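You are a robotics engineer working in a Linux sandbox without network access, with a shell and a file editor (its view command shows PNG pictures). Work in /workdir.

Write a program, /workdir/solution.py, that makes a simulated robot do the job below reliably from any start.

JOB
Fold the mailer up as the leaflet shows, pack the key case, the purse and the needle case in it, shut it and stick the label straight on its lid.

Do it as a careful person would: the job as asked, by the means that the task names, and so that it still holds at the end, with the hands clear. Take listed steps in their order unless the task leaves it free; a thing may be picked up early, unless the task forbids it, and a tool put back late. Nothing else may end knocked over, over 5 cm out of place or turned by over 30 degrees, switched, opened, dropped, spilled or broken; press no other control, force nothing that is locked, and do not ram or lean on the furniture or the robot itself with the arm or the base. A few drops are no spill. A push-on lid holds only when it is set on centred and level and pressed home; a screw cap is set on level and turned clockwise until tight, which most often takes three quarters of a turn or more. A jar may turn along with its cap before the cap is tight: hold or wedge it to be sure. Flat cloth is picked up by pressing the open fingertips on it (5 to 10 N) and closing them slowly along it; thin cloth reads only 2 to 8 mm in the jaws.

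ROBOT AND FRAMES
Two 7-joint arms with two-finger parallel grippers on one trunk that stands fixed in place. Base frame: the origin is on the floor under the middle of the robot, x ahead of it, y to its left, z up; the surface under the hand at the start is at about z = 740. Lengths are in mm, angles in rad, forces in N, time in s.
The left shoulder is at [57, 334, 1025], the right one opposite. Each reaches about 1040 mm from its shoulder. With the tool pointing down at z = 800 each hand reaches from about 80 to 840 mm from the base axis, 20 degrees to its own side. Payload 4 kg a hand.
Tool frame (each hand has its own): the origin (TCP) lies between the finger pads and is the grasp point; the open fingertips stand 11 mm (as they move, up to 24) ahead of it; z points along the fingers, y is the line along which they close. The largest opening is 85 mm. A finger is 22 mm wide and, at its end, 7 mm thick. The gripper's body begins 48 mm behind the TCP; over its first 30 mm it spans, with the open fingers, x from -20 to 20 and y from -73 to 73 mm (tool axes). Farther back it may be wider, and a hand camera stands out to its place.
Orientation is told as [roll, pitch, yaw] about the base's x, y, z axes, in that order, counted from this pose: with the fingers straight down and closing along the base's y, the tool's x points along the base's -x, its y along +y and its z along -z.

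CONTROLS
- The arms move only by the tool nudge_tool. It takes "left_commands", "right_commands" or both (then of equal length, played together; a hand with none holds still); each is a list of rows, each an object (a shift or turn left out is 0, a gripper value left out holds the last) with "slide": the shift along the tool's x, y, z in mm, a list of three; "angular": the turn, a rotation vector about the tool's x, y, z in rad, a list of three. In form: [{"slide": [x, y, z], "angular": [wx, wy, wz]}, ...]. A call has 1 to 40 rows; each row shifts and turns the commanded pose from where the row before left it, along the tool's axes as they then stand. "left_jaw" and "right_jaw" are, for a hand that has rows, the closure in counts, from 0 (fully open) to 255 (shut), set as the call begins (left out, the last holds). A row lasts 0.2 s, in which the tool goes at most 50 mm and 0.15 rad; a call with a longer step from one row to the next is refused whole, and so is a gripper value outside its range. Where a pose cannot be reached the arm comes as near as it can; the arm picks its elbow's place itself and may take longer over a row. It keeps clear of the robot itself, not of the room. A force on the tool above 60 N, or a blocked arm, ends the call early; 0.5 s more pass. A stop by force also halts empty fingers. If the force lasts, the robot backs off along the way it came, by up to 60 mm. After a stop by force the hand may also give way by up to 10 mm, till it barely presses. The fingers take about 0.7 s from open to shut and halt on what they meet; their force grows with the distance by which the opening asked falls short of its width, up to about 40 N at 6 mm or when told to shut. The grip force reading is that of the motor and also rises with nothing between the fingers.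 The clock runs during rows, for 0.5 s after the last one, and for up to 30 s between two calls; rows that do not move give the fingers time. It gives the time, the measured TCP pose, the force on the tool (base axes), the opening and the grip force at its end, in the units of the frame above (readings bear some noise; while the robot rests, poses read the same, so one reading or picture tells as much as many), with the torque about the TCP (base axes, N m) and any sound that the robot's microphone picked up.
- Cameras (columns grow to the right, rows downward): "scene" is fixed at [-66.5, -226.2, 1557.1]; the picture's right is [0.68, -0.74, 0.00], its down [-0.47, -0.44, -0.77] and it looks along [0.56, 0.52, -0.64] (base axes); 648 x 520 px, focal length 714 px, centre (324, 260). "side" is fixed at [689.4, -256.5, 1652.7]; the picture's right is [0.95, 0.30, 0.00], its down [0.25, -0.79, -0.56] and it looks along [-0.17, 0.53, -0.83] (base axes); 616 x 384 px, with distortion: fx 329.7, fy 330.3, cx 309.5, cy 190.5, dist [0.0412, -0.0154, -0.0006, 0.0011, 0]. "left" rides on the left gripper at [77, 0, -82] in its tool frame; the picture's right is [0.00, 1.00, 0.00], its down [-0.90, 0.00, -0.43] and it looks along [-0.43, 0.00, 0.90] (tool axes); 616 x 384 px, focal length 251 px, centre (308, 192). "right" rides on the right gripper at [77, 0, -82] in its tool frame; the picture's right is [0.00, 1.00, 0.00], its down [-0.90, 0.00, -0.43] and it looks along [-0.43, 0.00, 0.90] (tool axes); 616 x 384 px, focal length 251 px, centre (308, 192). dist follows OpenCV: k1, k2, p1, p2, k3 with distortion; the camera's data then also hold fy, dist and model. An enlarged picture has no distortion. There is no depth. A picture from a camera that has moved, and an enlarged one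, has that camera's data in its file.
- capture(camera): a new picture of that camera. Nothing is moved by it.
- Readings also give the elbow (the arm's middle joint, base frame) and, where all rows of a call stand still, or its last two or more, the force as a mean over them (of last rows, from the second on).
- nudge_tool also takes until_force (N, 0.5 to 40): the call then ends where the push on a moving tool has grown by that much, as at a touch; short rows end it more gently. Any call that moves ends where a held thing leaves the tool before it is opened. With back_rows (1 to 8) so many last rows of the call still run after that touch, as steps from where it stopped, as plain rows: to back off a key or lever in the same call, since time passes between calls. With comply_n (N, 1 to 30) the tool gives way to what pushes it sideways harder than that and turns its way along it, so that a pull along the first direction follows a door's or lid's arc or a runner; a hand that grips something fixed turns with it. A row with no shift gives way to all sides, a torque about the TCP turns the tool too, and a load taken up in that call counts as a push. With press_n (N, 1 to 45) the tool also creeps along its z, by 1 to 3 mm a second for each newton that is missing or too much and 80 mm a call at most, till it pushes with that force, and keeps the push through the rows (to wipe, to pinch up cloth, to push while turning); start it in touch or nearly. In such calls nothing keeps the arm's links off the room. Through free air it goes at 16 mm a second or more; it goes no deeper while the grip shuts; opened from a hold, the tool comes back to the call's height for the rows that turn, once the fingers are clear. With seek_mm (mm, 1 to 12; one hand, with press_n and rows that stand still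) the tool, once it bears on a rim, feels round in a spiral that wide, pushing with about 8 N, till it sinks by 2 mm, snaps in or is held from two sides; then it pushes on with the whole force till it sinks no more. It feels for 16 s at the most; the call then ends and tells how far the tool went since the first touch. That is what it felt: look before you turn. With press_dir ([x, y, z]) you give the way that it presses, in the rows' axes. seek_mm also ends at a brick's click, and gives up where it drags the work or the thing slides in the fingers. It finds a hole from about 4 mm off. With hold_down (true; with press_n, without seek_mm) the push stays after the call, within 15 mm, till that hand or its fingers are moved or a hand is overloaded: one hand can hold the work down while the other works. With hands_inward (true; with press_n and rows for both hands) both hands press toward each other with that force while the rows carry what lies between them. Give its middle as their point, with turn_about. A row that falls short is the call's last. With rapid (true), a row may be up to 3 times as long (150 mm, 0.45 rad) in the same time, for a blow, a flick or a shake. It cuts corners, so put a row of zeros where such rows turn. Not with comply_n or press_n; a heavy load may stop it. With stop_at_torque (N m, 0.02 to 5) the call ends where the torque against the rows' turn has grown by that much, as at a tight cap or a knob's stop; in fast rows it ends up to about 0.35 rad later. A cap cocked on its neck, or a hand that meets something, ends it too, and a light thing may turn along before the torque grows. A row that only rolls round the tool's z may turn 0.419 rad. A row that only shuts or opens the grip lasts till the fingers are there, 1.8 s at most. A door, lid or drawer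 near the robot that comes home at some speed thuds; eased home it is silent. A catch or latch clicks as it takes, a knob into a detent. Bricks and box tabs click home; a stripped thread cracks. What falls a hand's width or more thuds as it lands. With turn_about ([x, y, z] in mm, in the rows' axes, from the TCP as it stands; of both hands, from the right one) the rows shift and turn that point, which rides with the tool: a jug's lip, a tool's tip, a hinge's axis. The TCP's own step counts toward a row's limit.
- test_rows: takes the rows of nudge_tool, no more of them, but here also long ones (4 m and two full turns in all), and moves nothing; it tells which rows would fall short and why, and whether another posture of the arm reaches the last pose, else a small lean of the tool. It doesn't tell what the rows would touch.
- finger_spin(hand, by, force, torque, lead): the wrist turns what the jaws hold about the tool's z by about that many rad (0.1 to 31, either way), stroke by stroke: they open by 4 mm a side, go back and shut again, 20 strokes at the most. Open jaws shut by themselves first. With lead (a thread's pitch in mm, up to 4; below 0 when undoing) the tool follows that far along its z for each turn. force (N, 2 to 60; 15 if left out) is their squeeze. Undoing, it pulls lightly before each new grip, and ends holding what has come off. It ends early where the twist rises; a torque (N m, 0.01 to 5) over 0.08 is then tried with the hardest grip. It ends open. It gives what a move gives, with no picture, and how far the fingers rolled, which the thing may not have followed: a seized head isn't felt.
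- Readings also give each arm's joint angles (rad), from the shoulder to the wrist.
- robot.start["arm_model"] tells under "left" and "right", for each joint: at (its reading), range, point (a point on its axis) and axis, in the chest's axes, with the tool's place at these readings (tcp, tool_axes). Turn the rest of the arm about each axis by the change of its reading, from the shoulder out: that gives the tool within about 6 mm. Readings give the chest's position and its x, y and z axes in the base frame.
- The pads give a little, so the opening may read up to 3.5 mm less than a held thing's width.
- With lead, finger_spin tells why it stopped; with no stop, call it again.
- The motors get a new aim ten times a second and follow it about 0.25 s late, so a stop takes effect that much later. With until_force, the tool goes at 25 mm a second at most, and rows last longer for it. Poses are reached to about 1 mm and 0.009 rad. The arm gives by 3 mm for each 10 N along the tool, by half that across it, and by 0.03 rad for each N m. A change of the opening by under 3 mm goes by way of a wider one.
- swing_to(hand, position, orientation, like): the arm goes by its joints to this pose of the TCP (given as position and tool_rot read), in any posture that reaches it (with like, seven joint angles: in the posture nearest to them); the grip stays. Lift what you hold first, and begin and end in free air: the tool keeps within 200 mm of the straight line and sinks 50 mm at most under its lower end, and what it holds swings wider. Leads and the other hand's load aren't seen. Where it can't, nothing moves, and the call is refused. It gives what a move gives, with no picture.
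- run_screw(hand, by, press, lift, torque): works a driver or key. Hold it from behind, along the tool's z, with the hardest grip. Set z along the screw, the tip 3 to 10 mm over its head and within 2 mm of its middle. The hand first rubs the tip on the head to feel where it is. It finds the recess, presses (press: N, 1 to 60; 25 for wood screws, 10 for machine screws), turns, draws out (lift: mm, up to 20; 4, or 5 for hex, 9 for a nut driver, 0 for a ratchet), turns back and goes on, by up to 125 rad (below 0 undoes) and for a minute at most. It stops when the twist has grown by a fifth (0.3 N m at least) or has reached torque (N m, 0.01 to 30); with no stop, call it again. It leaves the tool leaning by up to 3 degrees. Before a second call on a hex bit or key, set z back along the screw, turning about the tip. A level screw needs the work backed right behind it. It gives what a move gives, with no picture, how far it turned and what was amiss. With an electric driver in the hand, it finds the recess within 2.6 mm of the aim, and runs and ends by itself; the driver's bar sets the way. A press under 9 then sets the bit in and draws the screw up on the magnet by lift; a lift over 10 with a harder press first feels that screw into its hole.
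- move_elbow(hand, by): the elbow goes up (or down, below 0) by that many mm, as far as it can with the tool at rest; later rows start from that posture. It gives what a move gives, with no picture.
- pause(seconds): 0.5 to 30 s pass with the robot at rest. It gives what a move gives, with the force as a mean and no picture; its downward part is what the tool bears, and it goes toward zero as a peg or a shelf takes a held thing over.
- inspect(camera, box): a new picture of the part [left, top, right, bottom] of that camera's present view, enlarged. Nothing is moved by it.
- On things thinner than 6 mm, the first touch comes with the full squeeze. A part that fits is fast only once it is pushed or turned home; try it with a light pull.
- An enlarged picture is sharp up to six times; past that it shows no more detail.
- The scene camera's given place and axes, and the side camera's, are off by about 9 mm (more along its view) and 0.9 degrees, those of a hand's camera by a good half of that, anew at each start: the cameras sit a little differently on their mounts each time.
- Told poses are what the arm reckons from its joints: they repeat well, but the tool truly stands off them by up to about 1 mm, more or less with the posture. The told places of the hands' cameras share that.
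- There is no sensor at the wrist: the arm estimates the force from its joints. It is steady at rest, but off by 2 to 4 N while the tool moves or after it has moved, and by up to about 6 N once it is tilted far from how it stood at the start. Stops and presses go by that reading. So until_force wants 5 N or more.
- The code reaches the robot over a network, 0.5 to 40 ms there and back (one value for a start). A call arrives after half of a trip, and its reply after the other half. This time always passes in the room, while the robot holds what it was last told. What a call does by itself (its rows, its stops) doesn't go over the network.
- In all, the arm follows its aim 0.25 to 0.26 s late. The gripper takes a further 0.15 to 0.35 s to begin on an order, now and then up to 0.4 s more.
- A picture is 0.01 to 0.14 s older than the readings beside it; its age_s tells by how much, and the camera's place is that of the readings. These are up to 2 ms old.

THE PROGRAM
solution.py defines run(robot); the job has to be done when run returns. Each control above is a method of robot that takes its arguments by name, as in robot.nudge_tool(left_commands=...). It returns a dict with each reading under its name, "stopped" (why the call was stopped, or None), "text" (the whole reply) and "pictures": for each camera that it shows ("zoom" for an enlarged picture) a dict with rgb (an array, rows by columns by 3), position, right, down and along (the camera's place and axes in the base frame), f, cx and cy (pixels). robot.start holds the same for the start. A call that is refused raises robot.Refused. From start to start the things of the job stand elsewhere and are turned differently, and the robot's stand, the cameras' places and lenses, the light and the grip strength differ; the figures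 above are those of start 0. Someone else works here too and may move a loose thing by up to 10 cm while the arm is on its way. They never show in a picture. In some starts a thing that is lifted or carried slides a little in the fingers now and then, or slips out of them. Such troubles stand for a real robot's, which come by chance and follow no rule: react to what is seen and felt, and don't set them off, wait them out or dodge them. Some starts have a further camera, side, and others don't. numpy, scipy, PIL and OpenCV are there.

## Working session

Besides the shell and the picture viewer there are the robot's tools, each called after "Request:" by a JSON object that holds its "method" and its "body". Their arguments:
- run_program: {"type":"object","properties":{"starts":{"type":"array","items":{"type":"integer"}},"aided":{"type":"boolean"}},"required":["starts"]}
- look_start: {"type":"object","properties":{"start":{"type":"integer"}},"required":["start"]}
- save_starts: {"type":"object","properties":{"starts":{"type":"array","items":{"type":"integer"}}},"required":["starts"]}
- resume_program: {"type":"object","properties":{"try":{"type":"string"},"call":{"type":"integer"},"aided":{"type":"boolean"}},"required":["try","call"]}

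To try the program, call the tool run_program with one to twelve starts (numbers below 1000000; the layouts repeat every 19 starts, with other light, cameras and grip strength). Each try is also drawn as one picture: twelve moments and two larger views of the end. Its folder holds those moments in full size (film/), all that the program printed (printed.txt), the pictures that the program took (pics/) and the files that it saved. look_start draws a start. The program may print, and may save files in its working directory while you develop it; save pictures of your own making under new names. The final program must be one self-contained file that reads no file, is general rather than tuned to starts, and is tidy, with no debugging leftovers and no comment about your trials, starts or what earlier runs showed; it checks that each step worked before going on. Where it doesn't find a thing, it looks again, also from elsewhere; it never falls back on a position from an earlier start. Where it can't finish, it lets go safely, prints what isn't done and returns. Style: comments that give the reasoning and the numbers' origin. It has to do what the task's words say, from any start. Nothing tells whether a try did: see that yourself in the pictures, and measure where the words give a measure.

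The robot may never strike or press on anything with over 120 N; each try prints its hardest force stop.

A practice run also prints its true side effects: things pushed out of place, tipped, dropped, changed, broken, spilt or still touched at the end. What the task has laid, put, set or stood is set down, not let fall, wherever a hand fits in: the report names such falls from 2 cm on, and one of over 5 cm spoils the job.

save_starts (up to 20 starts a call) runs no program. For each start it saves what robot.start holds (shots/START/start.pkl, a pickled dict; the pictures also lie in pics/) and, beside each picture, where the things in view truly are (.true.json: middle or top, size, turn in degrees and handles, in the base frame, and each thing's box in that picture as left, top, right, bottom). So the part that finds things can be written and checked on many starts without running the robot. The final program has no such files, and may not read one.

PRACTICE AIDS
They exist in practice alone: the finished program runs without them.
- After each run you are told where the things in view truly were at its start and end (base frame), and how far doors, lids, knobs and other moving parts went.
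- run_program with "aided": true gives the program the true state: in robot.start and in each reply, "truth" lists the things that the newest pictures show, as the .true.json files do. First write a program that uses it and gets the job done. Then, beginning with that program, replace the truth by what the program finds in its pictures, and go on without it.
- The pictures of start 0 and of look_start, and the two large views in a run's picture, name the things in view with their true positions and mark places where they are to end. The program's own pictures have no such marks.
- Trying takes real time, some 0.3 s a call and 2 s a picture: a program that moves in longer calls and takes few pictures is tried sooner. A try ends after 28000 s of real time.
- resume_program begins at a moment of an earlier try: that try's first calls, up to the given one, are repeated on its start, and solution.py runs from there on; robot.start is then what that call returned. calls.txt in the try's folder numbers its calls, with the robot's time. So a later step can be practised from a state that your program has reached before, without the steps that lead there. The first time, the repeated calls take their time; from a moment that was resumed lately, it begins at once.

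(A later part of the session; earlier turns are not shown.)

```bash
cd /workdir; sed -n 1,380p src/f_job.py
```

```text
# ---------------------------------------------------------------------------- the job

HOLD_IN = {'left': (-42, -5, 3, -15, 0, 180), 'right': (42, -5, 3, 15, 0, 0)}
CAMERA_FRONT = {'left': 258.0, 'right': 270.0}
FLAP_VIEW = (-170, -20, 160, -30, 0, 180)
SURVEY = [{'left': (400, 600, 1110, 0, 0, 180), 'right': (400, 30, 1110, 0, 0, 180)},
          {'left': (560, 520, 1110, -25, 0, 0), 'right': (560, -20, 1110, -25, 0, 0)}]
SURVEY_MORE = [{'left': (540, 560, 1090, 0, 0, 90), 'right': (480, -60, 1090, 0, 0, 90)},
               {'left': (450, 660, 1090, 0, 0, 0), 'right': (480, -100, 1090, 0, 0, -80)}]


class Job:
    def __init__(self, robot):
        self.arms = Arms(robot)
        self.cameras = {hand: Camera() for hand in HANDS}
        self.mailer = self.label = self.room = self.packing = self.shutting = None
        self.items = {}
        self.holder = None      # the hand that pins the mailer down, its opening and its force
        self.carried = None     # the item in the left hand

    # ------------------------------------------------------------ moving and looking

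    def go(self, hand, path, opening=None, **options):
        self.both({hand: path}, jaws=None if opening is None else {hand: opening}, **options)

    def both(self, paths, **options):
        arms, hand = self.arms, self.holder and self.holder[0]
        was = hand and arms.pose(hand)
        stopped = arms.move({hand: [self.mailer.out(p) for p in path] for hand, path in paths.items()}, **options)
        ahead = arms.ahead
        if stopped and f'({hand} hand)' in stopped:
            # An overload ends the holding hand's push: it takes hold again and the other one goes on.
            self.pin(*self.holder)
            stopped = arms.move(ahead, **options)
        elif stopped and 'short by' in stopped:
            for free in set(HANDS) - {hand}:
                arms.lift_elbow(free)
            stopped = arms.move(ahead, **options)
        if stopped:
            raise Failed('a move was stopped: ' + stopped[:90])
        if hand:      # if the holding hand gives way, the mailer goes with it
            self.mailer.centre[:2] += (arms.pose(hand) - was)[:2]

    def where(self, hand):
        return self.mailer.into(self.arms.pose(hand))

    def view(self, hand):
        self.arms.lift_elbow(hand)
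        self.arms.wait(0.5)      # a picture is older than the camera's told place, so the arm has to rest
        picture = self.arms.note(self.arms.robot.capture(camera=hand))['pictures'][hand]
        return View(picture, self.cameras[hand], self.arms.width(hand))

    def views(self, hand):
        return [self.view(one) for one in (HANDS if hand == 'both' else [hand])]

    def look(self, hand, place=2.0, **creases):
        fit_shifted(self.mailer, self.views(hand), {'place': place, **creases})

    def measure(self, hand, name, low, high, place=0.5, **creases):
        return fit_crease(self.mailer, self.views(hand), name, low, high, {'place': place, **creases})

    def pin(self, hand, opening, newtons):
        self.arms.aim[hand] = self.arms.pose(hand)
        self.arms.press(hand, newtons, hold_down=True, jaws={hand: opening})
        self.holder = hand, opening, newtons

    def hold(self, hand, pose, opening=0, newtons=32, over=130):
        self.go(hand, [raised(vec(*pose), over), raised(vec(*pose), 5)], opening)
        self.pin(hand, opening, newtons)

    def let_go(self, way_out=None):
        """The holding hand leans away from the other one, so it leaves along its own axis."""
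        hand, self.holder = self.holder[0], None
        self.arms.aim[hand] = self.arms.pose(hand)
        clear = raised(self.where(hand), 25)      # the arm's give under the push takes up most of this
        self.go(hand, [clear], speed=60, wait=1)
        self.go(hand, way_out or [raised(backed(clear, 50), max(0, 135 - backed(clear, 50)[2]))])

    def park(self, hand, spin=None):
        """Takes a hand out to its own side, where it is free to turn."""
        here = self.mailer.into(self.arms.aim[hand])
        place = vec(SIDE[hand] * 240, -10, 170, SIDE[hand] * 10, 0, here[5])
        self.go(hand, [raised(here, max(0, 130 - here[2])), place], speed=240)
        self.arms.unflip(hand)
        self.go(hand, [np.r_[place[:5], here[5] if spin is None else spin]], speed=240)
        self.arms.lift_elbow(hand)

    # ------------------------------------------------------------ finding things and making room

    def survey(self):
        """Finds everything from above, and from the blank's outline how the cameras sit on the hands."""
        views = []
        for attempt in attempts('not everything was found on the table'):
            if attempt != 1:
                views = []
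            for poses in SURVEY_MORE if attempt == 1 else SURVEY:
                self.arms.go({hand: [vec(*pose)] for hand, pose in poses.items()}, speed=240, jaws=dict(left=0, right=0))
                views += [self.view(hand) for hand in HANDS]
            self.mailer = find_blank(views)
            if self.mailer is None:
                continue
            fit_mailer(self.mailer, views, {'place': 20}, list(self.cameras.values()))
            self.items = {name: find_item(name, views) for name in ITEMS}
            self.label = find_label(views)
            if self.label and all(self.items.values()):
                break
        self.room = Room(*obstacles(views, self.mailer, self.items, self.label), self.label)

    def make_room(self):
        """Drags the blank to where both arms reach all of it, and first moves items that lie in the way."""
        m = self.mailer
        goal, self.packing, self.shutting = self.room.places(self.items)
        for attempt in attempts('the blank could not be brought to a clear place', 12):
            self.find_blank_again()
            off = np.linalg.norm(m.centre - goal.centre), abs(wrap(m.yaw - goal.yaw))
            arrived = off[0] < 5 + attempt / 2 and off[1] < 2.5 + attempt / 6
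            path = [] if arrived else self.room.drag_path(m, goal, self.items)
            swept = self.room.swept([(place, FLAT) for place in [m] * (not arrived) + path]
                                    + [(goal, LOW), (self.packing, LEFT_WALL)])
            in_the_way = [name for name, item in self.items.items() if gap(swept, item, filling(item_outline(name))) < 10]
            if in_the_way:
                self.move_item(in_the_way[0], swept)
            elif arrived:
                return self.calibrate()
            else:
                self.drag(path)

    def calibrate(self):
        """Close views from two sides tell a camera's shift from its tilt, which views from high above can't."""
        views = []
        for spin in (0, 180):
            self.both({hand: [(SIDE[hand] * 125, 0, 95, 0, 0, spin)] for hand in HANDS}, jaws=dict(left=85, right=85))
            views += self.views('both')
        fit_mailer(self.mailer, views, {'place': 5}, list(self.cameras.values()))

    def find_blank_again(self):
        m = self.mailer
        for lean, back in ((-25, 0), (0, 60)):
            self.arms.go({'left': [vec(min(m.centre[0] + 90 + back, 620), m.centre[1], TABLE + 270, lean, 0, 0)],
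                          'right': [vec(450, -60, TABLE + 270, 0, 0, 0)]}, speed=240, jaws={'left': 0})
            found = find_blank([self.view('left')])
            if found:
                m.centre, m.yaw = found.centre, found.yaw
                return
        raise Failed('the blank was lost from sight')

    def drag(self, path):
        """Steers the blank with a fingertip in each of two inside corners, as far as one pair of them serves."""
        m, arms = self.mailer, self.arms
        costs = np.array([self.room.cage_costs(place) for place in [m] + path])
        costs = np.maximum(costs[:-1], costs[1:])
        served = np.cumprod(costs <= costs.min(1, keepdims=True) + 1, axis=0).sum(0)
        cage, path = CAGES[served.argmax()], path[:served.max()]
        spin = -90 * round((m.yaw + path[-1].yaw) / 180)      # the cameras point about forward

        # Play and the arms' give swallow the last 3 mm, measured at the fingers.
        before, last = ([m] + path)[-2:]
        more = 3 / max(3, np.linalg.norm(last.centre - before.centre) + 3 * abs(last.yaw - before.yaw))
        beyond = Place(*(last.centre + more * (last.centre - before.centre))[:2], last.yaw + more * (last.yaw - before.yaw))

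        def on(places, play, z):
            return {hand: [place.out(in_corner(cage[hand], spin, play, z)) for place in places] for hand in HANDS}
        arms.go(on([m], 10, 100), speed=240, jaws=dict(left=0, right=0))
        arms.go(on([m], 10, 12))
        # The tips rest on the table with about 3 N; held clear of it they would ride up on the 3 mm board.
        arms.go(on([m], 10, -1.5), speed=30, loaded=True)
        arms.go(on([m] + path + [beyond], 1.2, -1.5), speed=70, loaded=True)
        arms.go(on(path[-1:], 8, 2), speed=40, loaded=True)
        arms.go(on(path[-1:], 8, 100))
        m.centre, m.yaw = path[-1].centre.copy(), path[-1].yaw

    # ------------------------------------------------------------ items

    def search(self, name):
        """Looks for an item from high above, from one place after another."""
        x, y = self.items[name].centre[:2]
        for x, y in ((np.clip(x, 450, 640), np.clip(y, 300, 640)), (480, 620), (640, 560), (520, 330)):
            here = self.arms.aim['left']
            self.arms.go({'left': [raised(here, max(0, TABLE + 130 - here[2])), vec(x, y, TABLE + 300, -25, 0, 0)]},
                         jaws={'left': 85})
            found = find_item(name, [self.view('left')], GRID[GRID[:, 0, 1] > 0])
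            if found:
                self.items[name] = found
                return
        raise Failed(f'the {name} was not found')

    def pick(self, name, leans):
        """Takes an item with the hand at the first of the leans that is in reach; gives that lean, or None."""
        arms, width = self.arms, ITEMS[name][1]
        for _ in attempts(f'the {name} could not be picked up', 7):
            was = self.items[name]
            rise = 60 if np.hypot(*(arms.aim['left'][:2] - was.centre[:2])) < 120 else 110
            lean, grip = next(((lean, grip) for lean in leans for grip in grips(was, lean)
                               if arms.reaches('left', [raised(grip, rise), grip])), (None, None))
            if lean is None:
                return None
            # The last look is from just above it, in case it has been moved meanwhile.
            arms.go({'left': [raised(grip, rise), raised(grip, 60)]}, jaws={'left': 85})
            item = find_item(name, [self.view('left')], grid_round(was.centre, 130, 1.5))
            if item is None:
                self.search(name)
                continue
            self.items[name] = item
            if np.hypot(*(item.centre - was.centre)[:2]) > 15 or abs(wrap(item.yaw - was.yaw, 180)) > 15:
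                continue
            grip = astride(item.centre, grip[5] + wrap(item.yaw - grip[5], 180), lean)
            arms.go({'left': [raised(grip, 25)]}, jaws={'left': width + 20}, wait=1)
            if not arms.move({'left': [grip]}, speed=25, until_force=10):
                arms.go({'left': [grip]}, jaws={'left': width - 8}, wait=4)
                self.carried = name
                arms.go({'left': [raised(grip, 30)]}, speed=80)
                if self.still_holding():
                    return lean
            arms.go({'left': [raised(arms.aim['left'], 40)]}, speed=80, jaws={'left': width + 20})

    def still_holding(self):
        # The pads give by up to 3.5 mm; with nothing between them the jaws go on to 8 mm under the width.
        if self.carried and abs(self.arms.width('left') - ITEMS[self.carried][1]) > 5:
            self.carried = None
        return self.carried is not None

    def set_down(self, pose):
        """Lowers the item until it bears on something, at most to `pose`, and opens."""
        arms, width = self.arms, ITEMS[self.carried][1]
        arms.move({'left': [pose]}, speed=20, until_force=6)
        arms.go({'left': [arms.pose('left')]}, jaws={'left': width + 14}, wait=3)
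        self.carried = None

    def move_item(self, name, swept):
        """Lays an item down clear of the sweeps, turned as it will lie in the box."""
        arms, spot = self.arms, self.room.spot_for(name, self.items, swept)
        for _ in attempts(f'the {name} could not be moved out of the way'):
            lean = self.pick(name, (25, 0, -25))
            if lean is None:
                raise Failed(f'the {name} is out of reach')
            here, there = arms.aim['left'], astride(spot.centre, 90, lean)
            # It turns upright: a leaning hand would circle round the forearm's line and flip the wrist.
            arms.go({'left': [raised(astride(pose, pose[5], 0), 50) for pose in (here, there)] + [raised(there, 40)]}, speed=150)
            if self.still_holding():
                break
            self.search(name)
        arms.go({'left': [raised(there, 10)]}, speed=80)
        self.set_down(raised(there, -4))
        arms.go({'left': [raised(there, 60), raised(astride(there, 90, 0), 130)]})
        arms.unflip('left')
        self.items[name] = spot

    def pack(self, name, level):
        """Lays an item in the middle of the box, on what is there; the open hand fits nowhere else."""
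        m, hold = self.mailer, leaning(0, 25)      # away from the upright lid
        over, inside = np.r_[0, -6, 120, hold], grid_round(m.centre, 90, 1.5)
        for _ in attempts(f'the {name} could not be packed', 5):
            if self.pick(name, (25,)) is None:
                self.move_item(name, self.room.swept([(m, LEFT_WALL)]))
                continue
            self.go('left', [raised(self.where('left'), 20), np.r_[-230, -20, 60, hold], np.r_[-170, -10, 120, hold]])
            if self.still_holding():
                self.go('left', [over], speed=150)
                # It is the item, not the hand, that has to come down in the middle, should it have slid.
                held = find_item(name, self.views('left'), inside, over[2] - 2)
                slid = np.clip(m.local(held.centre)[1] - over[1], -15, 15) if held else 0
                if self.still_holding():
                    way_in = [np.r_[0, 2 - slid, 72, hold], np.r_[0, 6 - slid, level + 22, hold]]
                    self.go('left', way_in, speed=120)
                    self.set_down(m.out(np.r_[0, 6 - slid, 2, hold]))
                    self.go('left', [way_in[0], over], speed=150)
                self.go('left', [np.r_[0, -10, 130, hold]], 85, wait=2)
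                views = self.views('left')
                fit_shifted(m, views, {'place': 2, 'back': 2})
                self.go('left', [np.r_[-190, -10, 140, hold]])
                colour, _ = mosaic(views, lambda colours: is_item(name, colours), level + ITEMS[name][2], inside)
                if colour.sum() * 1.5 ** 2 > 0.3 * np.prod(ITEMS[name][:2]):
                    return
            self.search(name)

    def pack_all(self):
        self.park('left')
        self.go('left', [np.r_[-60, -20, 190, leaning(0, 20)]], 85)
        self.look('left', back=3, lid=2)
        self.go('left', [np.r_[-190, -10, 140, leaning(0, 25)]])
        level = 5.0
        for name, (_, _, height) in ITEMS.items():
            self.pack(name, level)
            level += height

    # ------------------------------------------------------------ folding

    def prise(self, hand, name, edge, inward, radius, hold, height=38):
        """Lifts a flat panel by friction: the fingers' side presses on its cut edge and rises round its crease."""
        m, arms = self.mailer, self.arms
        edge, inward = vec(*edge, 0), vec(*inward, 0)

        def at(z, bite):
            back = radius - np.sqrt(radius ** 2 - z ** 2)
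            return touching(edge + (back + bite) * inward + vec(0, 0, z - 1), inward, hold, True)
        for attempt in attempts(f'the {name} panel would not lift', 4):
            self.go(hand, [raised(at(0, -7), 15), raised(at(0, -7), 4), at(0, -7)], speed=60, wait=2, loaded=True)
            idle = arms.force(hand)
            bite = 7.0 + attempt      # the arm gives about 1 mm to the newton sideways
            self.go(hand, [at(0, bite)], speed=30, wait=2, loaded=True)
            for rise in (np.arange(1, 13), np.arange(14, height + 1, 2)):
                push = (idle - arms.force(hand)) @ m.way(inward)
                bite += np.clip((13 - push) * 0.6, -1, 4)
                self.go(hand, [at(z, bite) for z in rise], speed=30, loaded=True)
            self.go(hand, [at(height, -5), raised(at(0, -12), height + 15)], speed=60)
            if self.measure(hand, name, 0, 40, place=1.5) > 6:
                return

    def front_wall(self):
        hold, u = (0, 0, 90), -25

        def push(a):
            if a > 90:
                return touching(*on_panel({'front': a}, 'front', u, -61.4 - 57), hold)
            edge, _ = on_panel({'front': a}, 'front', u, -130.3)
            return touching(vec(u, edge[1] + 3, max(2, edge[2] - 20 + a / 12)), (0, 1, 0), hold)
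        self.go('left', [(u - 60, -120, 200, *hold)], 0)
        self.hold('right', (0, 28, 7, 40, 0, 90))
        self.go('left', [(u, -130, 130, *hold)])
        self.look('left', place=4)
        for attempt in attempts('the front wall would not stay up'):
            if self.mailer.angles['front'] < 45:
                self.prise('left', 'front', (u, -130.5), (0, 1), 69, hold)
            # A crease held for 8 s springs back to 0.65 of its fold beyond 12 degrees: 146 leaves 87.
            top = 146 + 4 * attempt
            self.go('left', [push(10) - vec(0, 14, 0, 0, 0, 0)])
            self.go('left', [push(a) for a in np.r_[np.arange(10, top - 3, 6), top]], speed=50, loaded=True)
            self.arms.wait(8)
            self.go('left', [push(a) for a in (120, 100, 85, 70, 60)], speed=100)
            self.go('left', [raised(self.where('left'), 100)])
            self.mailer.angles.update({'left front ear': -13, 'right front ear': -13})
            if self.measure('left', 'front', 0, 110, **{'left front ear': 6, 'right front ear': 6}) > 78:
                break
            self.go('left', [(u, -150, 100, *hold)])
        self.let_go()

    def raise_lid(self):
        """Pulls the back wall up by the flap: a push on the lid would bend the lid's crease instead."""
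        m, arms = self.mailer, self.arms

        def hooked(fold, lead):
            v = 249.6 + 62 * cosd(fold) + 1.5 * sind(fold) - lead - 42.5
            return vec(0, v, max(6, 62 * sind(fold) - 14) - 11, 0, 0, 180)

        def pull(a):
            return vec(0, 61.4 + 189 * cosd(a), 38 + 189 * sind(a), 0, -max(0, a - 90) / 2, 180)
        self.go('right', [(130, 60, 135, 25, -28, 90)])
        self.go('left', [(-40, -60, 130, 0, 0, 90), (-30, 200, 110, 0, 0, 90), (0, 290, 100, 0, -5, 90)], 0)
        self.hold('right', (0, 155, 7, 25, -28, 90), over=30)
        self.look('left', place=4)
        self.go('left', [(0, 325, 30, 0, -5, 90)])
        self.prise('left', 'flap', (0, 311.5), (0, -1), 62, (0, -5, 90))
        for _ in attempts('the flap was not caught'):
            self.go('left', [(0, 290, 70, 0, 0, 90), (0, 275, 70, 0, 0, 180)], 85)
            arms.lift_elbow('left')
            self.go('left', [raised(hooked(12, -8), 30), hooked(12, -8), hooked(12, 4)], speed=50, loaded=True)
            self.go('left', [hooked(fold, 4) for fold in range(12, 66, 5)], speed=25, loaded=True)
            self.go('left', [(0, 250, 38, 0, 0, 180)], 0, speed=45, wait=4, loaded=True)
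            if arms.width('left') > 1.2:      # the board reads 2.7 mm
                break
            self.go('left', [(0, 275, 90, 0, 0, 180), (0, 290, 90, 0, -5, 90)])
            if self.measure('left', 'flap', 0, 70, place=2) < 10:
                self.go('left', [(0, 325, 30, 0, -5, 90)], 0)
                self.prise('left', 'flap', (0, 311.5), (0, -1), 62, (0, -5, 90))
        self.let_go()
        self.park('right', 270)
        self.hold('right', (50, -20, 7, 45, -12, 270))
        self.go('left', [pull(a) for a in (*range(0, 101, 10), 108, 116)], speed=80, loaded=True)
        arms.wait(6)
        self.go('left', [pull(a) for a in (108, 100, 90, 80, 72)], speed=120, loaded=True)
        self.go('left', [pull(72)], 85, wait=3)
        self.go('left', [raised(pull(72), 40), (30, 255, 245, 0, -12, 90)])
        self.let_go()
        m.angles.update(lid=2, flap=10)
        if self.measure('left', 'back', 0, 90, place=2, lid=3, flap=5) < 40:
            raise Failed('the back wall did not come up')

    def back_wall(self):
```

```bash
cd /workdir; sed -n 381,740p src/f_job.py
```

```text
        self.raise_lid()
        u = 30

        def push(a):
            return touching(*on_panel({'back': a}, 'back', u, 61.4 + 55), (0, np.interp(a, (80, 135), (28, 6)), 90))
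        self.park('right', 180)
        self.hold('right', (205, 10, -8, 25, 0, 180), 85)
        for attempt in attempts('the back wall would not stay up'):
            self.go('left', [(u, 275, 230, 0, -8, 90), (u, 275, 160, 0, -3, 90), (u, 275, 40, 0, 0, 90),
                             (u, 230, 35, 0, 12, 90), (u, 200, 35, 0, 20, 90)], 0)
            self.go('left', [(u, 170, 40, 0, 26, 90), (u, 140, 45, 0, 30, 90), push(75)], speed=80)
            self.go('left', [push(a) for a in (85, 95, 105, 115, 125, 133, 140, 147, 153 + 3 * attempt)], speed=50, loaded=True)
            self.arms.wait(8)
            self.go('left', [push(a) for a in (130, 115, 100, 85, 75)] + [(u, 160, 60, 0, 5, 90)], speed=100)
            self.go('left', [(u, 180, 230, 0, 0, 90)])
            if self.measure('left', 'back', 40, 110, place=2, lid=3, flap=5) > 75:
                break
        self.let_go()
        self.go('left', [(-220, 180, 240, 0, 0, 90)])

    def ear(self, side, end):
        m, s, e, name = self.mailer, SIDE[side], END[end], f'{side} {end} ear'

        def push(fold):
            part = np.clip((fold - 30) / 70, 0, 1) if end == 'back' else 0
            hold = (s * (48 - 15 * part), -10 - 10 * part if end == 'back' else 0, CAMERA_FRONT[side])
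            return above(touching(*on_panel({end: m.angles[end], name: fold}, name, s * (95 + 44), e * (61.4 + 17)), hold), 9)
        for attempt in attempts(f'the {name} would not stay in'):
            top = 150 + 3 * attempt
            first = push(-13) + vec(0, e * 20, 0, 0, 0, 0)
            away = first + vec(s * 45, 0, 45, 0, 0, 0)
            self.go(side, [raised(away, 100), away, first], 0)
            self.go(side, [push(fold) for fold in np.r_[np.arange(-13, top, 12), top]], speed=60, loaded=True)
            self.arms.wait(7)
            self.go(side, [push(fold) for fold in (125, 105, 85, 65)] + [push(65) + vec(s * 70, 0, 50, 0, 0, 0)], speed=100)
            if end == 'front':      # from there the camera would see an ear that stands out only edge on
                self.go(side, [push(65) + vec(s * 70, -60, 65, 0, 0, 0)])
            # The camera sees the ear face on: enough to tell in from out, but not the degrees.
            if self.measure(side, name, -14, 120, place=1, **{end: 4}) > 45:
                break
        m.angles[name] = 87.0

    def ears(self):
        for side in HANDS:
            if self.holder:
                self.let_go()
            self.park(side, CAMERA_FRONT[side])
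            self.park(OTHER[side], HOLD_IN[OTHER[side]][5])
            self.hold(OTHER[side], HOLD_IN[OTHER[side]])
            for end in ('back', 'front'):
                self.ear(side, end)
        for end in END:
            self.true_wall(end)

    def true_wall(self, end):
        """Sets a wall upright, within the 8 degrees that its crease holds by friction; else its ears bar the side walls."""
        e = END[end]

        def push(a):
            return touching(*on_panel({end: a}, end, 76, e * (61.4 + 48)), (52, 22 if e > 0 else -6, CAMERA_FRONT['right']))
        away = push(62) + vec(70, 0, 30, 0, 0, 0)
        self.go('right', [away, push(62)])
        self.go('right', [push(80), push(89)], speed=40, loaded=True, wait=1)
        self.go('right', [push(62), away], speed=150)
        self.mailer.angles[end] = 87.0

    def side_wall(self, side):
        m, s = self.mailer, SIDE[side]
        outer, top, inner = (f'{side} {name}' for name in ('outer', 'top', 'inner'))
        self.park(side, 90)
        self.go(side, [(s * 230, 0, 100, 0, 0, 90)], 0)
        self.look(side, place=3)
        for _ in attempts(f'the {side} wall would not come up'):
            self.go(side, [(s * 255, 0, 60, 0, 0, 90)], 0)
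            self.prise(side, inner, (s * 242, 0), (-s, 0), 72, (0, 0, 90), 50)
            enter = hook_path(s, [(150, 1.8), (134, 2.2)])
            self.go(side, [raised(enter[0], 30), enter[0]], 70, speed=100)
            self.go(side, [enter[1]] + hook_path(s, [(130, 10), (128, 20), (126, 35)]), speed=50, loaded=True)
            self.go(side, hook_path(s, [(112, 45), (100, 58), (100, 70), (100, 80), (100, 89)]), speed=60, loaded=True, wait=10)
            self.go(side, hook_path(s, [(100, 75), (100, 60), (105, 40), (165, 33), (200, 20)]), speed=120)
            m.angles[inner] = 25.0
            if self.measure(side, outer, 0, 80, **{inner: 10}) > 20:
                break
        self.roll(side)
        self.lock(side)
        m.angles.update({outer: 90.0, top: 93.0, inner: 87.0, f'{side} front ear': 90.0, f'{side} back ear': 90.0})

    def roll(self, side):
        """Raises the strip again and curls the inner wall over the ears, between the fingers."""
        s = SIDE[side]

        def under(radius, angle, lean=50):
            return finger_at(round_side_crease(s, radius, angle), 55, leaning(s * lean, 0), (-s, 0, 0))
        self.go(side, [under(155, min(self.mailer.angles[f'{side} outer'] - 6, 27), 45), under(110, 33)], 55)
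        self.go(side, [under(105, a) for a in (45, 60, 75, 88)], speed=70, loaded=True)
        self.go(side, [roll_pose(s, curl, 55) for curl in (*range(45, 116, 10), 123, 130)], speed=40, spin_rate=25, loaded=True)
        for curl, opening in ((141, 42), (153, 30), (168, 18), (180, 12)):
            self.go(side, [roll_pose(s, curl, opening)], opening, speed=12, spin_rate=10, loaded=True, wait=1)

    def lock(self, side):
        """The palm presses the fold down while the fingers, lightly shut on the wall, steer its tabs into their slots."""
        arms, seat = self.arms, np.r_[SIDE[side] * 94, 5, 20, leaning(0, 30)]
        arms.heard.clear()
        for _ in attempts(f'the {side} wall did not lock', 4):
            self.go(side, [seat], 12, speed=30, spin_rate=15, loaded=True)
            arms.press(side, 6)
            self.go(side, [self.where(side)], 6.5, wait=4, loaded=True)      # about 12 N on the 9.8 mm wall
            arms.press(side, 45, wait=8)
            arms.press(side, 45, wait=4, jaws={side: 19})
            if any('click' in sound for sound in arms.heard):
                break
            self.go(side, [raised(self.where(side), 30)], 14, speed=40)
        self.go(side, [raised(self.where(side), 14)], 24, speed=40)
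        self.go(side, [raised(seat, 100)], speed=120)

    def slide(self):
        """The right hand takes the half-made box by its locked wall to where the left one has room to lean back."""
        m, grip = self.mailer, np.r_[95, 5, 45, leaning(0, 30)]
        self.go('right', [raised(grip, 75), grip], 24, speed=120)
        self.go('right', [grip], 6.5, wait=3)
        m.centre, m.yaw = self.packing.centre.copy(), self.packing.yaw
        self.go('right', [grip], speed=80)
        self.go('right', [grip], 24, wait=3)
        self.go('right', [raised(grip, 75)], speed=120)

    def side_walls(self):
        self.side_wall('right')
        self.let_go()
        self.park('left', 90)
        self.slide()
        self.park('right', HOLD_IN['right'][5])
        self.go('left', [(-200, 0, 170, -10, 0, 90)], 0)
        self.look('left', place=6)
        self.hold('right', HOLD_IN['right'])
        self.side_wall('left')
        self.let_go()
        self.park('right')

    # ------------------------------------------------------------ shutting

    def wings(self):
        """Both hands turn the wings in and lower the lid by them till the side walls keep them there."""
        m, arms = self.mailer, self.arms
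        for _ in attempts('a wing was not caught'):
            back = m.angles['back']
            tilt = back + m.angles['lid'] - 90
            grip = {hand: wing_pose(hand, back, tilt, m.angles[f'{hand} wing']) for hand in HANDS}
            beside = {hand: pose + vec(SIDE[hand] * 60, 0, 10, 0, 0, 0) for hand, pose in grip.items()}
            for hand in HANDS:
                self.park(hand, grip[hand][5])
            self.both({hand: [beside[hand], grip[hand]] for hand in HANDS}, jaws=dict(left=60, right=60))
            self.both({hand: [grip[hand]] for hand in HANDS}, jaws=dict(left=0, right=0), wait=4)
            if min(map(arms.width, HANDS)) > 1.2:
                break
            self.both({hand: [grip[hand]] for hand in HANDS}, jaws=dict(left=85, right=85), wait=3)
            self.both({hand: [beside[hand]] for hand in HANDS})
            self.park('right')
            self.park('left', FLAP_VIEW[5])
            self.go('left', [FLAP_VIEW], 85)
            self.look('left', place=4, back=3, lid=6, **{'left wing': 15, 'right wing': 15})
        self.both({hand: [wing_pose(hand, back, tilt, fold) for fold in range(12, 97, 12)] for hand in HANDS}, loaded=True)
        slide = m.local(self.shutting.centre)
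        self.both({hand: [wing_pose(hand, back, part * 50, 96) + np.r_[part * slide, 0, 0, 0]
                          for part in np.linspace(0.1, 1, 10)] for hand in HANDS}, loaded=True, speed=60, spin_rate=20)
        m.centre += m.way(slide)
        arms.wait(6)
        at = {hand: m.into(arms.aim[hand]) for hand in HANDS}
        self.both({hand: [p] for hand, p in at.items()}, jaws=dict(left=24, right=24), wait=3)
        self.both({hand: [backed(p, 21)] for hand, p in at.items()}, speed=100)
        self.both({hand: [backed(p, 21) + vec(SIDE[hand] * out, 0, up, 0, 0, 0) for out, up in ((110, 0), (170, 110))]
                   for hand, p in at.items()}, speed=150)
        self.park('left', FLAP_VIEW[5])
        self.park('right', 90)
        m.angles.update({'lid': 34.0, 'flap': 9.5, 'left wing': 87.0, 'right wing': 87.0})
        self.go('left', [FLAP_VIEW], 85)
        self.measure('left', 'lid', 10, 60, place=8, back=2)

    def crease_flap(self):
        """A push on the straight flap would only shut the lid, so a finger on the right wall stops the wing.

        That finger comes from the front, under the flap's sweep, and pins the box with its tip's lower edge.
        """
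        m = self.mailer
        stop = vec(92.5, -33, 82, 0, -68, 90)      # the wing meets it with the lid tilted by 38 degrees
        before = raised(backed(stop, 60), 15)

        def push(fold, tilt=38):
            """Near the stop, so that the box isn't turned. As the flap passes level, the tip's other edge takes over."""
            reach = np.interp(tilt + fold, (60, 85, 95, 125), (46, 51, 33, 43))
            return touching(*on_panel(lid_angles(m.angles['back'], tilt, flap=fold), 'flap', 30, 249.6 + reach), (-15, 0, 90))
        self.go('right', [(170, -120, 150, 5, -40, 90), before], 0)
        self.look('both', place=4, lid=3, flap=4)
        self.go('right', [raised(stop, 5)], speed=60)
        self.pin('right', 0, 29)
        for _ in attempts('the flap would not fold'):
            start = min(m.angles['flap'], 30)
            self.go('left', [(-160, -10, 270, -15, 0, 90), raised(push(start, 25), 45), raised(push(start, 25), 5)], 0)
            self.go('left', [push(start, 33)] + [push(fold) for fold in np.linspace(start, 108, 11)], speed=50, loaded=True)
            self.arms.wait(8)
            self.go('left', [push(fold) for fold in (95, 80, 65, 50)] + [push(40, 28)], speed=70)
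            self.go('left', [raised(push(40, 28), 45), (-160, -10, 240, -15, 0, 90), FLAP_VIEW], 85)
            m.angles['flap'] = 60.0
            if self.measure('both', 'flap', -20, 90, place=3, lid=5) > 48:
                break
            self.look('both', place=4, lid=3, flap=4)
        self.let_go([before, (170, -120, 150, 5, -40, 90)])

    def shut(self):
        m, arms = self.mailer, self.arms
        self.crease_flap()
        self.park('right', 0)
        self.go('right', [(135, 0, 125, 25, 0, 0)], 70)
        self.look('both', place=4, lid=3, flap=4)
        # Both fingertips bear on the wall's outer edge, 5 mm clear of the wing.
        self.hold('right', (103.5, 0, 65, 25, 0, 0), 70, newtons=20, over=40)
        self.look('left', back=1, lid=3)
        back = m.angles['back']
        legs = [(22, 60), (32, 60), (42, 62), (47, 70), (49, 80), (49, 90), (49, 100), (49, 108), (49, 115),
                (55, 115), (60, 114), (65, 112), (70, 108)]
        self.go('left', [(-160, -20, 240, -10, 0, 180), (-15, -20, 240, 0, 0, 180), raised(tuck_pose(back, *legs[0]), 40)], SPAN)
        self.go('left', [tuck_pose(back, *leg) for leg in legs], speed=35, loaded=True)
        self.go('left', [lid_pose(back, *leg) for leg in ((75, 70, 6), (82, 78, 3), (88, 80, 0))], speed=25, loaded=True)
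        arms.press('left', 10, wait=20)
        self.go('left', [raised(self.where('left'), 70), (-100, -20, 170, -10, 0, 180), FLAP_VIEW], 85)
        m.angles.update(lid=90.0, front=86.0, back=90.0, flap=88.0)
        if self.measure('left', 'lid', 30, 100, place=3) < 84:
            raise Failed('the lid did not stay shut')
        self.let_go()
        self.park('right')

    # ------------------------------------------------------------ the label

    def find_label_again(self):
        """The left hand looks down on the feeder from beside it, where it can stay while the right one comes near."""
        for attempt in attempts('the label was not found', 4):
            was = self.label
            self.arms.go({'left': [vec(min(was.centre[0], 730) - 10, was.centre[1] + 120, TABLE + 210 + 40 * attempt, -12, 12, 90)]},
                         jaws={'left': 85})
            view = self.view('left')
            self.label = find_label([view], grid_round(was.centre, 220, 2.0)) or was
            if fit_label(self.label, [view]) > 0.6 and np.hypot(*(self.label.centre - was.centre)[:2]) < 30:
                return

    def peel(self):
        """Takes the label off its feeder; gives the angle between the hand and the label's side."""
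        arms = self.arms
        for _ in attempts('the label would not come off'):
            arms.go({'right': [np.r_[440, -110, TABLE + 240, 0, 0, spin] for spin in (arms.aim['right'][5], 90)]})
            self.find_label_again()
            askew = self.room.label_heading(self.label, self.mailer)
            at = lambda roll, v=0, z=0: self.label.out(label_pose(roll, askew) + vec(0, v, z, 0, 0, 0))
            ready = raised(backed(at(PITCH), 70), 60)
            # With the elbow out the wrist stays bent sideways, so it can't flip as the hand tilts up and down.
            arms.elbow_out['right'] = 50 + (self.label.yaw + askew + 90) / 2
            for pose in (raised(ready, 30), ready):
                arms.lift_elbow('right')
                arms.go({'right': [pose]}, jaws={'right': 28})
            was = self.label.centre.copy()
            if fit_label(self.label, [self.view('left')], loose=3) < 0.5 or np.hypot(*(self.label.centre - was)[:2]) > 8:
                continue
            arms.go({'left': [arms.aim['left'] + vec(0, 70, 90, 0, 0, 0)], 'right': [backed(at(PITCH), 35)]})
            arms.go({'right': [at(PITCH)]}, speed=40, wait=2)
            arms.go({'right': [at(PITCH)]}, jaws={'right': 0}, wait=5, loaded=True)
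            # Bent up by 60 degrees, a corner peels at 5 N, well under the 15 N that shift the feeder.
            arms.go({'right': [at(roll) for roll in np.linspace(PITCH, 60, 5)]}, speed=20, spin_rate=25, loaded=True)
            arms.go({'right': [at(60, -5, 9)]}, speed=8, loaded=True)
            arms.go({'right': [at(55, -30, 70)]}, speed=60)
            if fit_label(Place(*self.label.centre[:2], self.label.yaw, self.label.centre[2]), [self.view('left')], loose=1) < 0.5:
                return askew

    def held_label(self, expected):
        """Where the label hangs in the hand; it may have turned about the pinch."""
        view, pinch, fits = self.view('left'), vec(-32, -36, 0), []
        for angle in (0, -10, 10, -20, 20):
            place = Place(*expected.point(pinch - turn_z(angle) @ pinch)[:2], expected.yaw + angle, expected.centre[2])
            fits.append((fit_label(place, [view], slack=3, droop=24), place))
        share, place = max(fits, key=lambda fit: fit[0])
        if share < 0.5:
            raise Failed('the label is not in the hand')
        return place

    def stick(self, askew):
        m, arms = self.mailer, self.arms
        self.go('left', [(-120, 60, 230, 0, 0, 90)], 85)
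        self.look('left')
        # The leaflet has the label a little right of the middle, clear of the print on the lid.
        spot = aim = Place(*m.point((20, 0, 0))[:2], m.yaw, TABLE + 72)

        def lay(roll, slope, up=0):
            return aim.out(label_pose(roll, askew) + vec(0, 61 * (1 - cosd(slope)), 61 * sind(slope) + up, 0, 0, 0))

        def tap(u, v, up):
            return spot.out((u, v, up, 0, 0, 90))
        arms.elbow_out['right'] = 50
        arms.go({'right': [lay(15, 28, 70), lay(0, 28, 15)]}, speed=150, spin_rate=20)      # fast turns swing the elbow in
        self.go('left', [(15, 50, 185, 0, 0, 90)])
        x, y, z = spot.point((0, 5, 32))      # the middle of a label that droops from the hand as it should
        expected = Place(x, y, spot.yaw, z)
        held = self.held_label(expected)
        aim = Place(*expected.point(held.local(spot.centre))[:2], 2 * spot.yaw - held.yaw, spot.centre[2])
        arms.go({'right': [lay(0, 28, 15)]}, speed=50)
        arms.go({'right': [lay(*leg) for leg in ((0, 28), (0, 22), (8, 16), (16, 10), (24, 5), (30, 0))]},
                speed=15, spin_rate=15, loaded=True, wait=1)
        arms.go({'left': [tap(0, 28, 90), tap(0, 28, 4)]}, jaws={'left': 0})
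        arms.press('left', 8, hold_down=True)
        arms.go({'right': [lay(36, 0, 2)]}, jaws={'right': 6}, wait=3, loaded=True)
        arms.go({'right': [backed(lay(36, 0, 2), 25)]}, speed=25)
        arms.go({'right': [backed(lay(36, 0, 2), 120) + vec(0, -150, 60, 0, 0, 0)]})
        arms.go({'left': [tap(0, 28, 20)]})
        for u, v in ((0, 0), (-31, 31), (31, 31), (31, 0), (-31, 0), (0, -31), (-31, -31), (31, -31)):
            arms.go({'left': [tap(u, v, 12), tap(u, v, 1)]}, speed=100)
            arms.press('left', 10, wait=5)
            arms.go({'left': [tap(u, v, 12)]}, speed=100)
        self.go('left', [(-10, -50, 200, 0, -15, 90)], 85)
        view = self.view('left')
        fit_mailer(m, [view], {'place': 2})
        spot.centre[2] = TABLE + 71
        if fit_label(spot, [view], slack=1) < 0.6 or abs(wrap(spot.yaw - m.yaw)) > 5:
            raise Failed('the label does not lie straight on the lid')

    def label_lid(self):
        self.stick(self.peel())
        self.both({'left': [(-150, -50, 260, 0, 0, 90)]})

    # ------------------------------------------------------------ the whole

    def steps(self):
        return [('find the things', self.survey), ('make room', self.make_room),
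                ('fold the front wall', self.front_wall), ('fold the back wall', self.back_wall),
                ('fold the ears', self.ears), ('fold and lock the side walls', self.side_walls),
                ('pack the three things', self.pack_all), ('turn the wings in', self.wings),
                ('shut the lid', self.shut), ('stick the label on', self.label_lid)]

    def withdraw(self):
        """Sets down what is carried, opens both hands and lifts them clear."""
        arms = self.arms
        if self.carried:
            self.set_down(np.r_[arms.aim['left'][:2], TABLE, arms.aim['left'][3:]])
        for hand in HANDS:
            here = arms.aim[hand] = arms.pose(hand)
            arms.move({hand: [here]}, jaws={hand: max(arms.width(hand), 24)}, wait=3)
            arms.move({hand: [backed(here, 40), raised(backed(here, 40), max(0, TABLE + 200 - here[2]))]}, speed=80)


def run(robot):
    job = Job(robot)
    steps = job.steps()
    for number, (_, step) in enumerate(steps):
        try:
            step()
        except (Failed, robot.Refused) as reason:
            print(f'Stopped: {reason}. Not done: ' + '; '.join(name for name, _ in steps[number:]) + '.')
            job.withdraw()
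            return
    print('The mailer is folded, packed, shut and labelled.')
```

```bash
cd /workdir; cat dev/tail.py; cat dev/build.sh; ls runs | tail -14; ls runs/071_start67
```

```text
# =========================================================================== development harness
import pickle, time, traceback, base64
np.set_printoptions(precision=1, suppress=True, linewidth=200)
TRUE = {n: 'mailer ' + {'front': 'front wall', 'back': 'back wall', 'flap': 'tuck flap'}.get(n, n.replace('outer', 'outer wall').replace('inner', 'inner wall').replace('top', 'wall top').replace('wing', 'lid wing')) for n in PANELS if n != 'bottom'}
LIM = np.array([3.05, 2.2, 3.05, 2.53, 3.05, 2.03, 3.05])
LOG = open('log.txt', 'w', buffering=1)
def log(*a): print(*a, file=LOG)
short = lambda n: ''.join(w[0] for w in n.split()) if ' ' in n else n


class Spy:
    def __init__(s, robot, n=0):
        s._r, s.start, s.Refused, s.n, s.T, s.new, s.t, s.trace = robot, robot.start, robot.Refused, n, {}, {}, 0, []
        s.take(robot.start)

    def take(s, r):
        t = r.get('truth') or []
        s.new = {x['name']: x for x in (t['things'] if isinstance(t, dict) else t)}
        s.T.update(s.new)

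    def __getattr__(s, name):
        def call(**k):
            s.n += 1
            try: r = getattr(s._r, name)(**k)
            except s.Refused as e:
                log('  #%d REFUSED %s' % (s.n, str(e)[:300])); raise
            if name in ('capture', 'inspect'): s.take(r)
            s.t = r.get('t', s.t)
            if name == 'test_rows' and 'short' in r['text']: log('  #%d test of %d rows: %s' % (s.n, len(k['left_commands']), r['text'][:160]))
            if name == 'swing_to': log('  #%d swing %s %.0f s from %s to %s' % (s.n, k['hand'], r['t'] - s.trace[-1][2]['t'], np.round(s.trace[-1][2][k['hand'] + '_joint angles'], 1).tolist(), np.round(r[k['hand'] + '_joint angles'], 1).tolist()))
            if name != 'capture' and 'left_position' in r:
                s.trace.append((s.n, name, {a: b for a, b in r.items() if a not in ('pictures', 'truth')}, {a: b for a, b in k.items() if 'commands' not in a}))
                for h in HANDS:
                    q = np.array(r[h + '_joint angles'])
                    if (h + '_commands' in k) and ((LIM - np.abs(q)).min() < 0.02 or q[3] < 0.05): log('  #%d limit %s %s' % (s.n, h, np.round(q, 2).tolist()))
                if r['stopped'] and 'as much as was asked' not in r['stopped']: log('  #%d STOP %s' % (s.n, r['stopped'][:110]))
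                for l in r['text'].split('\n'):
                    if 'short by' in l or re.search('click|thud|crack|sound', l): log('  #%d %s' % (s.n, l[:200]))
            return r
        return call


def true_mailer(T):
    P, Q = [], []
    for n, (par, pt, way, _) in PANELS.items():
        if par == 'bottom' and TRUE[n] in T: P.append(pt); Q.append(T[TRUE[n]]['pivot'][:2])
    if 'mailer' in T: P.append((0, 0)); Q.append(T['mailer']['centre'][:2])
    if len(P) < 2: return None
    P, Q = np.array(P, float), np.array(Q); p, q = P - P.mean(0), Q - Q.mean(0)
    a = np.degrees(np.arctan2((p[:, 0] * q[:, 1] - p[:, 1] * q[:, 0]).sum(), (p * q).sum()))
    if 'mailer' in T and len(P) < 4: a = T['mailer']['yaw']
    m = Mailer(*(Q.mean(0) - turn_z(a)[:2, :2] @ P.mean(0)), a)
    m.angles = {n: T[k]['now'] for n, k in TRUE.items() if k in T}
    return m


class Dev(Job):
    FALLBACK = False

    def __init__(s, robot):
        super().__init__(robot); s.spy = robot; s.records = []; s.tag = ''

    def view(s, hand):
        v = s.last = super().view(hand); m = s.mailer
        s.records.append(dict(n=s.spy.n, hand=hand, tag=s.tag, w=s.arms.width(hand), mount=v.camera.mount.copy(), table=v.camera.table, truth=s.spy.new,
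                              belief=m and (*m.centre[:2], m.yaw, dict(m.angles)), poses={h: s.arms.pose(h) for h in HANDS}, widths={h: s.arms.width(h) for h in HANDS}))
        return v

    def report(s, what, names=(), fallback=True):
        m, t = s.mailer, true_mailer(s.spy.new)
        s.records[-1].update(what=what, after=(*m.centre[:2], m.yaw, dict(m.angles)))
        if t is None:
            return log('#%d t%.0f %s %s' % (s.spy.n, s.spy.t, s.tag, what[0]), m.centre[:2], '%.1f' % m.yaw, *['%s=%.0f' % (short(n), m.angles[n]) for n in names])
        d = t.local(m.centre)[:2]; dy = wrap(m.yaw - t.yaw)
        off = {n: m.angles[n] - a for n, a in t.angles.items()}
        bad = np.hypot(*d) > 5 or abs(dy) > 2 or any(abs(off.get(n, 0)) > 8 for n in names)
        log('#%d t%.0f %s %s at %s %.0f err %s %.1f' % (s.spy.n, s.spy.t, s.tag, what[0], t.centre[:2].round().astype(int), t.yaw, d, dy),
            *['%s=%.0f(%.0f)' % (short(n), m.angles[n], t.angles.get(n, np.nan)) for n in names], '|',
            *['%s %.0f(%.0f)' % (short(n), m.angles[n], t.angles[n]) for n, o in off.items() if abs(o) > 6 and n not in names],
            *(['tilt', s.spy.new['mailer']['tilt']] if s.spy.new.get('mailer', {}).get('tilt') else []), 'q%.2f' % (agreement(m, s.last) / max(1, card_edges(m, s.last, 2)[4].all(1).sum())), '<<< BAD' if bad else '')
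        if bad and s.FALLBACK and fallback:
            m.centre, m.yaw = t.centre, t.yaw; m.angles.update(t.angles)

    def look(s, *a, **k):
        super().look(*a, **k); s.report(('look', a, k), [n for n in k if n in PANELS])

    def measure(s, hand, name, *a, **k):
        super().measure(hand, name, *a, **k); s.report(('measure', (hand, name, *a), k), [name] + [n for n in k if n in PANELS]); return s.mailer.angles[name]

    def find_blank_again(s):
        super().find_blank_again(); s.report(('blank',))

    def things(s, what, names):
        for n in names:
            p, t = s.label if n == 'label' else s.items[n], s.spy.new.get(n)
            if t: log('#%d t%.0f %s %s true %s %s tilt %s err %s %.0f' % (s.spy.n, s.spy.t, what, n, t['centre'], t['yaw'], t['tilt'], p.centre[:2] - t['centre'][:2], wrap(p.yaw - t['yaw'], 180)))

    def survey(s):
        super().survey(); s.spy.new = s.spy.T; s.report(('survey',)); s.things('survey', [*ITEMS, 'label'])
        log('edge', s.room.edge, 'mounts', *[c.mount for c in s.cameras.values()])

    def drag(s, path):
        log('drag to', path[-1].centre[:2], '%.0f' % path[-1].yaw, 'B', s.packing.centre[:2], s.packing.yaw, 'C', s.shutting.centre[:2]); super().drag(path)

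    def pick(s, name, leans):
        r = super().pick(name, leans); s.things('picked lean %s spin %.0f w%.1f' % (r, s.arms.aim['left'][5], s.arms.width('left')), [name]); return r

    def find_label_again(s):
        super().find_label_again(); s.things('again', ['label'])

    def pack(s, name, *a):
        def spy_find(n, v, g=GRID, level=0.0, f=find_item):
            p = f(n, v, g, level); t = s.spy.new.get(n)
            if level: log('  held', n, p and (s.mailer.local(p.centre)[:2], wrap(p.yaw - s.mailer.yaw, 180)), 'true', t and s.mailer.local(vec(*t['centre'])))
            return p
        real = find_item; globals()['find_item'] = spy_find
        try: super().pack(name, *a)
        finally: globals()['find_item'] = real
        s.report(('look', ('left',), {'back': 2}), ['back']); t = s.spy.new.get(name)
        if t: log('packed', name, s.mailer.local(vec(*t['centre'])), 'yaw', wrap(t['yaw'] - s.mailer.yaw, 180), 'tilt', t['tilt'])

    def held_label(s, e):
        p = super().held_label(e); t = s.spy.new.get('label')
        if t: log('held label: seen', e.local(p.centre), '%.1f' % wrap(p.yaw - e.yaw), 'true', e.local(vec(*t['centre'])), '%.1f' % wrap(t['yaw'] - e.yaw), 'tilt', t['tilt'])
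        return p

    def calibrate(s):
        was = [c.mount.copy() for c in s.cameras.values()]; super().calibrate(); s.report(('calibrate',))
        log('mount change', *[np.round(c.mount - w, 2).tolist() for c, w in zip(s.cameras.values(), was)])

    def stick(s, *a):
        s.things('peeled', ['label']); log('askew', a)
        try: super().stick(*a)
        finally:
            t, m = s.spy.new.get('label'), true_mailer(s.spy.new)
            if t and m: log('label on lid', m.local(vec(*t['centre'])), 'yaw %.1f' % wrap(t['yaw'] - m.yaw), 'tilt', t['tilt'], t['foot_top_z'])

    def state(s):
        d = {k: v for k, v in vars(s).items() if k not in ('arms', 'spy', 'records', 'last')}
        flat = lambda o: ('@', type(o).__name__, {k: flat(v) for k, v in vars(o).items()}) if type(o).__name__ in ('Camera', 'Mailer', 'Place', 'Room') else {k: flat(v) for k, v in o.items()} if isinstance(o, dict) else o
        return dict(job=flat(d), aim=s.arms.aim, n=s.spy.n)

    def restore(s, state):
        def build(o):
            if isinstance(o, tuple) and len(o) == 3 and isinstance(o[0], str) and o[0] == '@':
                x = object.__new__(globals()[o[1]]); vars(x).update({k: build(v) for k, v in o[2].items()}); return x
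            return {k: build(v) for k, v in o.items()} if isinstance(o, dict) else o
        vars(s).update(build(state['job'])); s.arms.aim = state['aim']; s.spy.n = state['n']


def _tagged(name):
    def f(s, *a, **k):
        was, s.tag = s.tag, name + ''.join('_' + x for x in a if isinstance(x, str)).replace(' ', '_')
        try: return getattr(Job, name)(s, *a, **k)
        finally: s.tag = was
    return f
for _n in ('ear', 'side_wall', 'raise_lid', 'peel'): setattr(Dev, _n, _tagged(_n))


def dev_run(robot, until=None, state=None, first=None, extra=None, cls=None):
    import zlib
    spy = Spy(robot); job = (cls or Dev)(spy); t0 = time.time()
    steps = job.steps(); names = [f.__name__ for _, f in steps]
    if state: job.restore(pickle.loads(zlib.decompress(base64.b64decode(state))))
    try:
        for (_, step), name in list(zip(steps, names))[names.index(first) if first else 0:]:
            if name == until: break
            job.tag = name
            open('state_%s.txt' % name, 'wb').write(base64.b64encode(zlib.compress(pickle.dumps(job.state()))))
            log('== %s #%d t%.0f real %.0f' % (name, spy.n, spy.t, time.time() - t0))
            step()
        if extra: extra(job)
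        print('OK t%.0f real %.0f' % (spy.t, time.time() - t0)); log('OK t%.0f real %.0f' % (spy.t, time.time() - t0))
    except (Failed, robot.Refused) as e:
        print('FAILED in', job.tag, e); log('FAILED #%d t%.0f' % (spy.n, spy.t), job.tag, e, [l.split(', in ')[1].split()[0] + ':' + re.search(r'line (\d+)', l)[1] for l in traceback.format_tb(e.__traceback__) if ', in ' in l][1:])
        for c in ('scene', *HANDS): spy.capture(camera=c)
        log({short(n): spy.T[k]['now'] for n, k in TRUE.items() if k in spy.T})
        job.withdraw()
    except Exception:
        log(traceback.format_exc()); print(traceback.format_exc()[-400:])
    finally:
        pickle.dump(job.records, open('records.pkl', 'wb')); pickle.dump(spy.trace, open('trace.pkl', 'wb'))
#!/bin/bash
# build.sh final | build.sh 'dev_run arguments' [state file]   (extra code on tmp/extra.py if EXTRA=1)
cd /workdir
if [ "$1" = final ]; then cat src/*.py > solution.py; else
cat src/*.py dev/tail.py > solution.py
[ -n "$EXTRA" ] && cat tmp/extra.py >> solution.py
if [ -n "$2" ]; then echo "STATE='$(cat $2)'" >> solution.py; else echo "STATE=None" >> solution.py; fi
printf "\ndef run(robot):\n    dev_run(robot, state=STATE, $1)\n" >> solution.py; fi
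python -m py_compile solution.py && wc -l solution.py
070_start73
070_start74
071_start62
071_start63
071_start66
071_start67
071_start70
071_start72
071_start73
071_start74
071_start78
071_start80
071_start84
071_start87
calls.txt
film
film.png
log.txt
pics
printed.txt
records.pkl
solution.py
state_back_wall.txt
state_ears.txt
state_front_wall.txt
state_label_lid.txt
state_make_room.txt
state_pack_all.txt
state_shut.txt
state_side_walls.txt
state_survey.txt
state_wings.txt
trace.pkl
```

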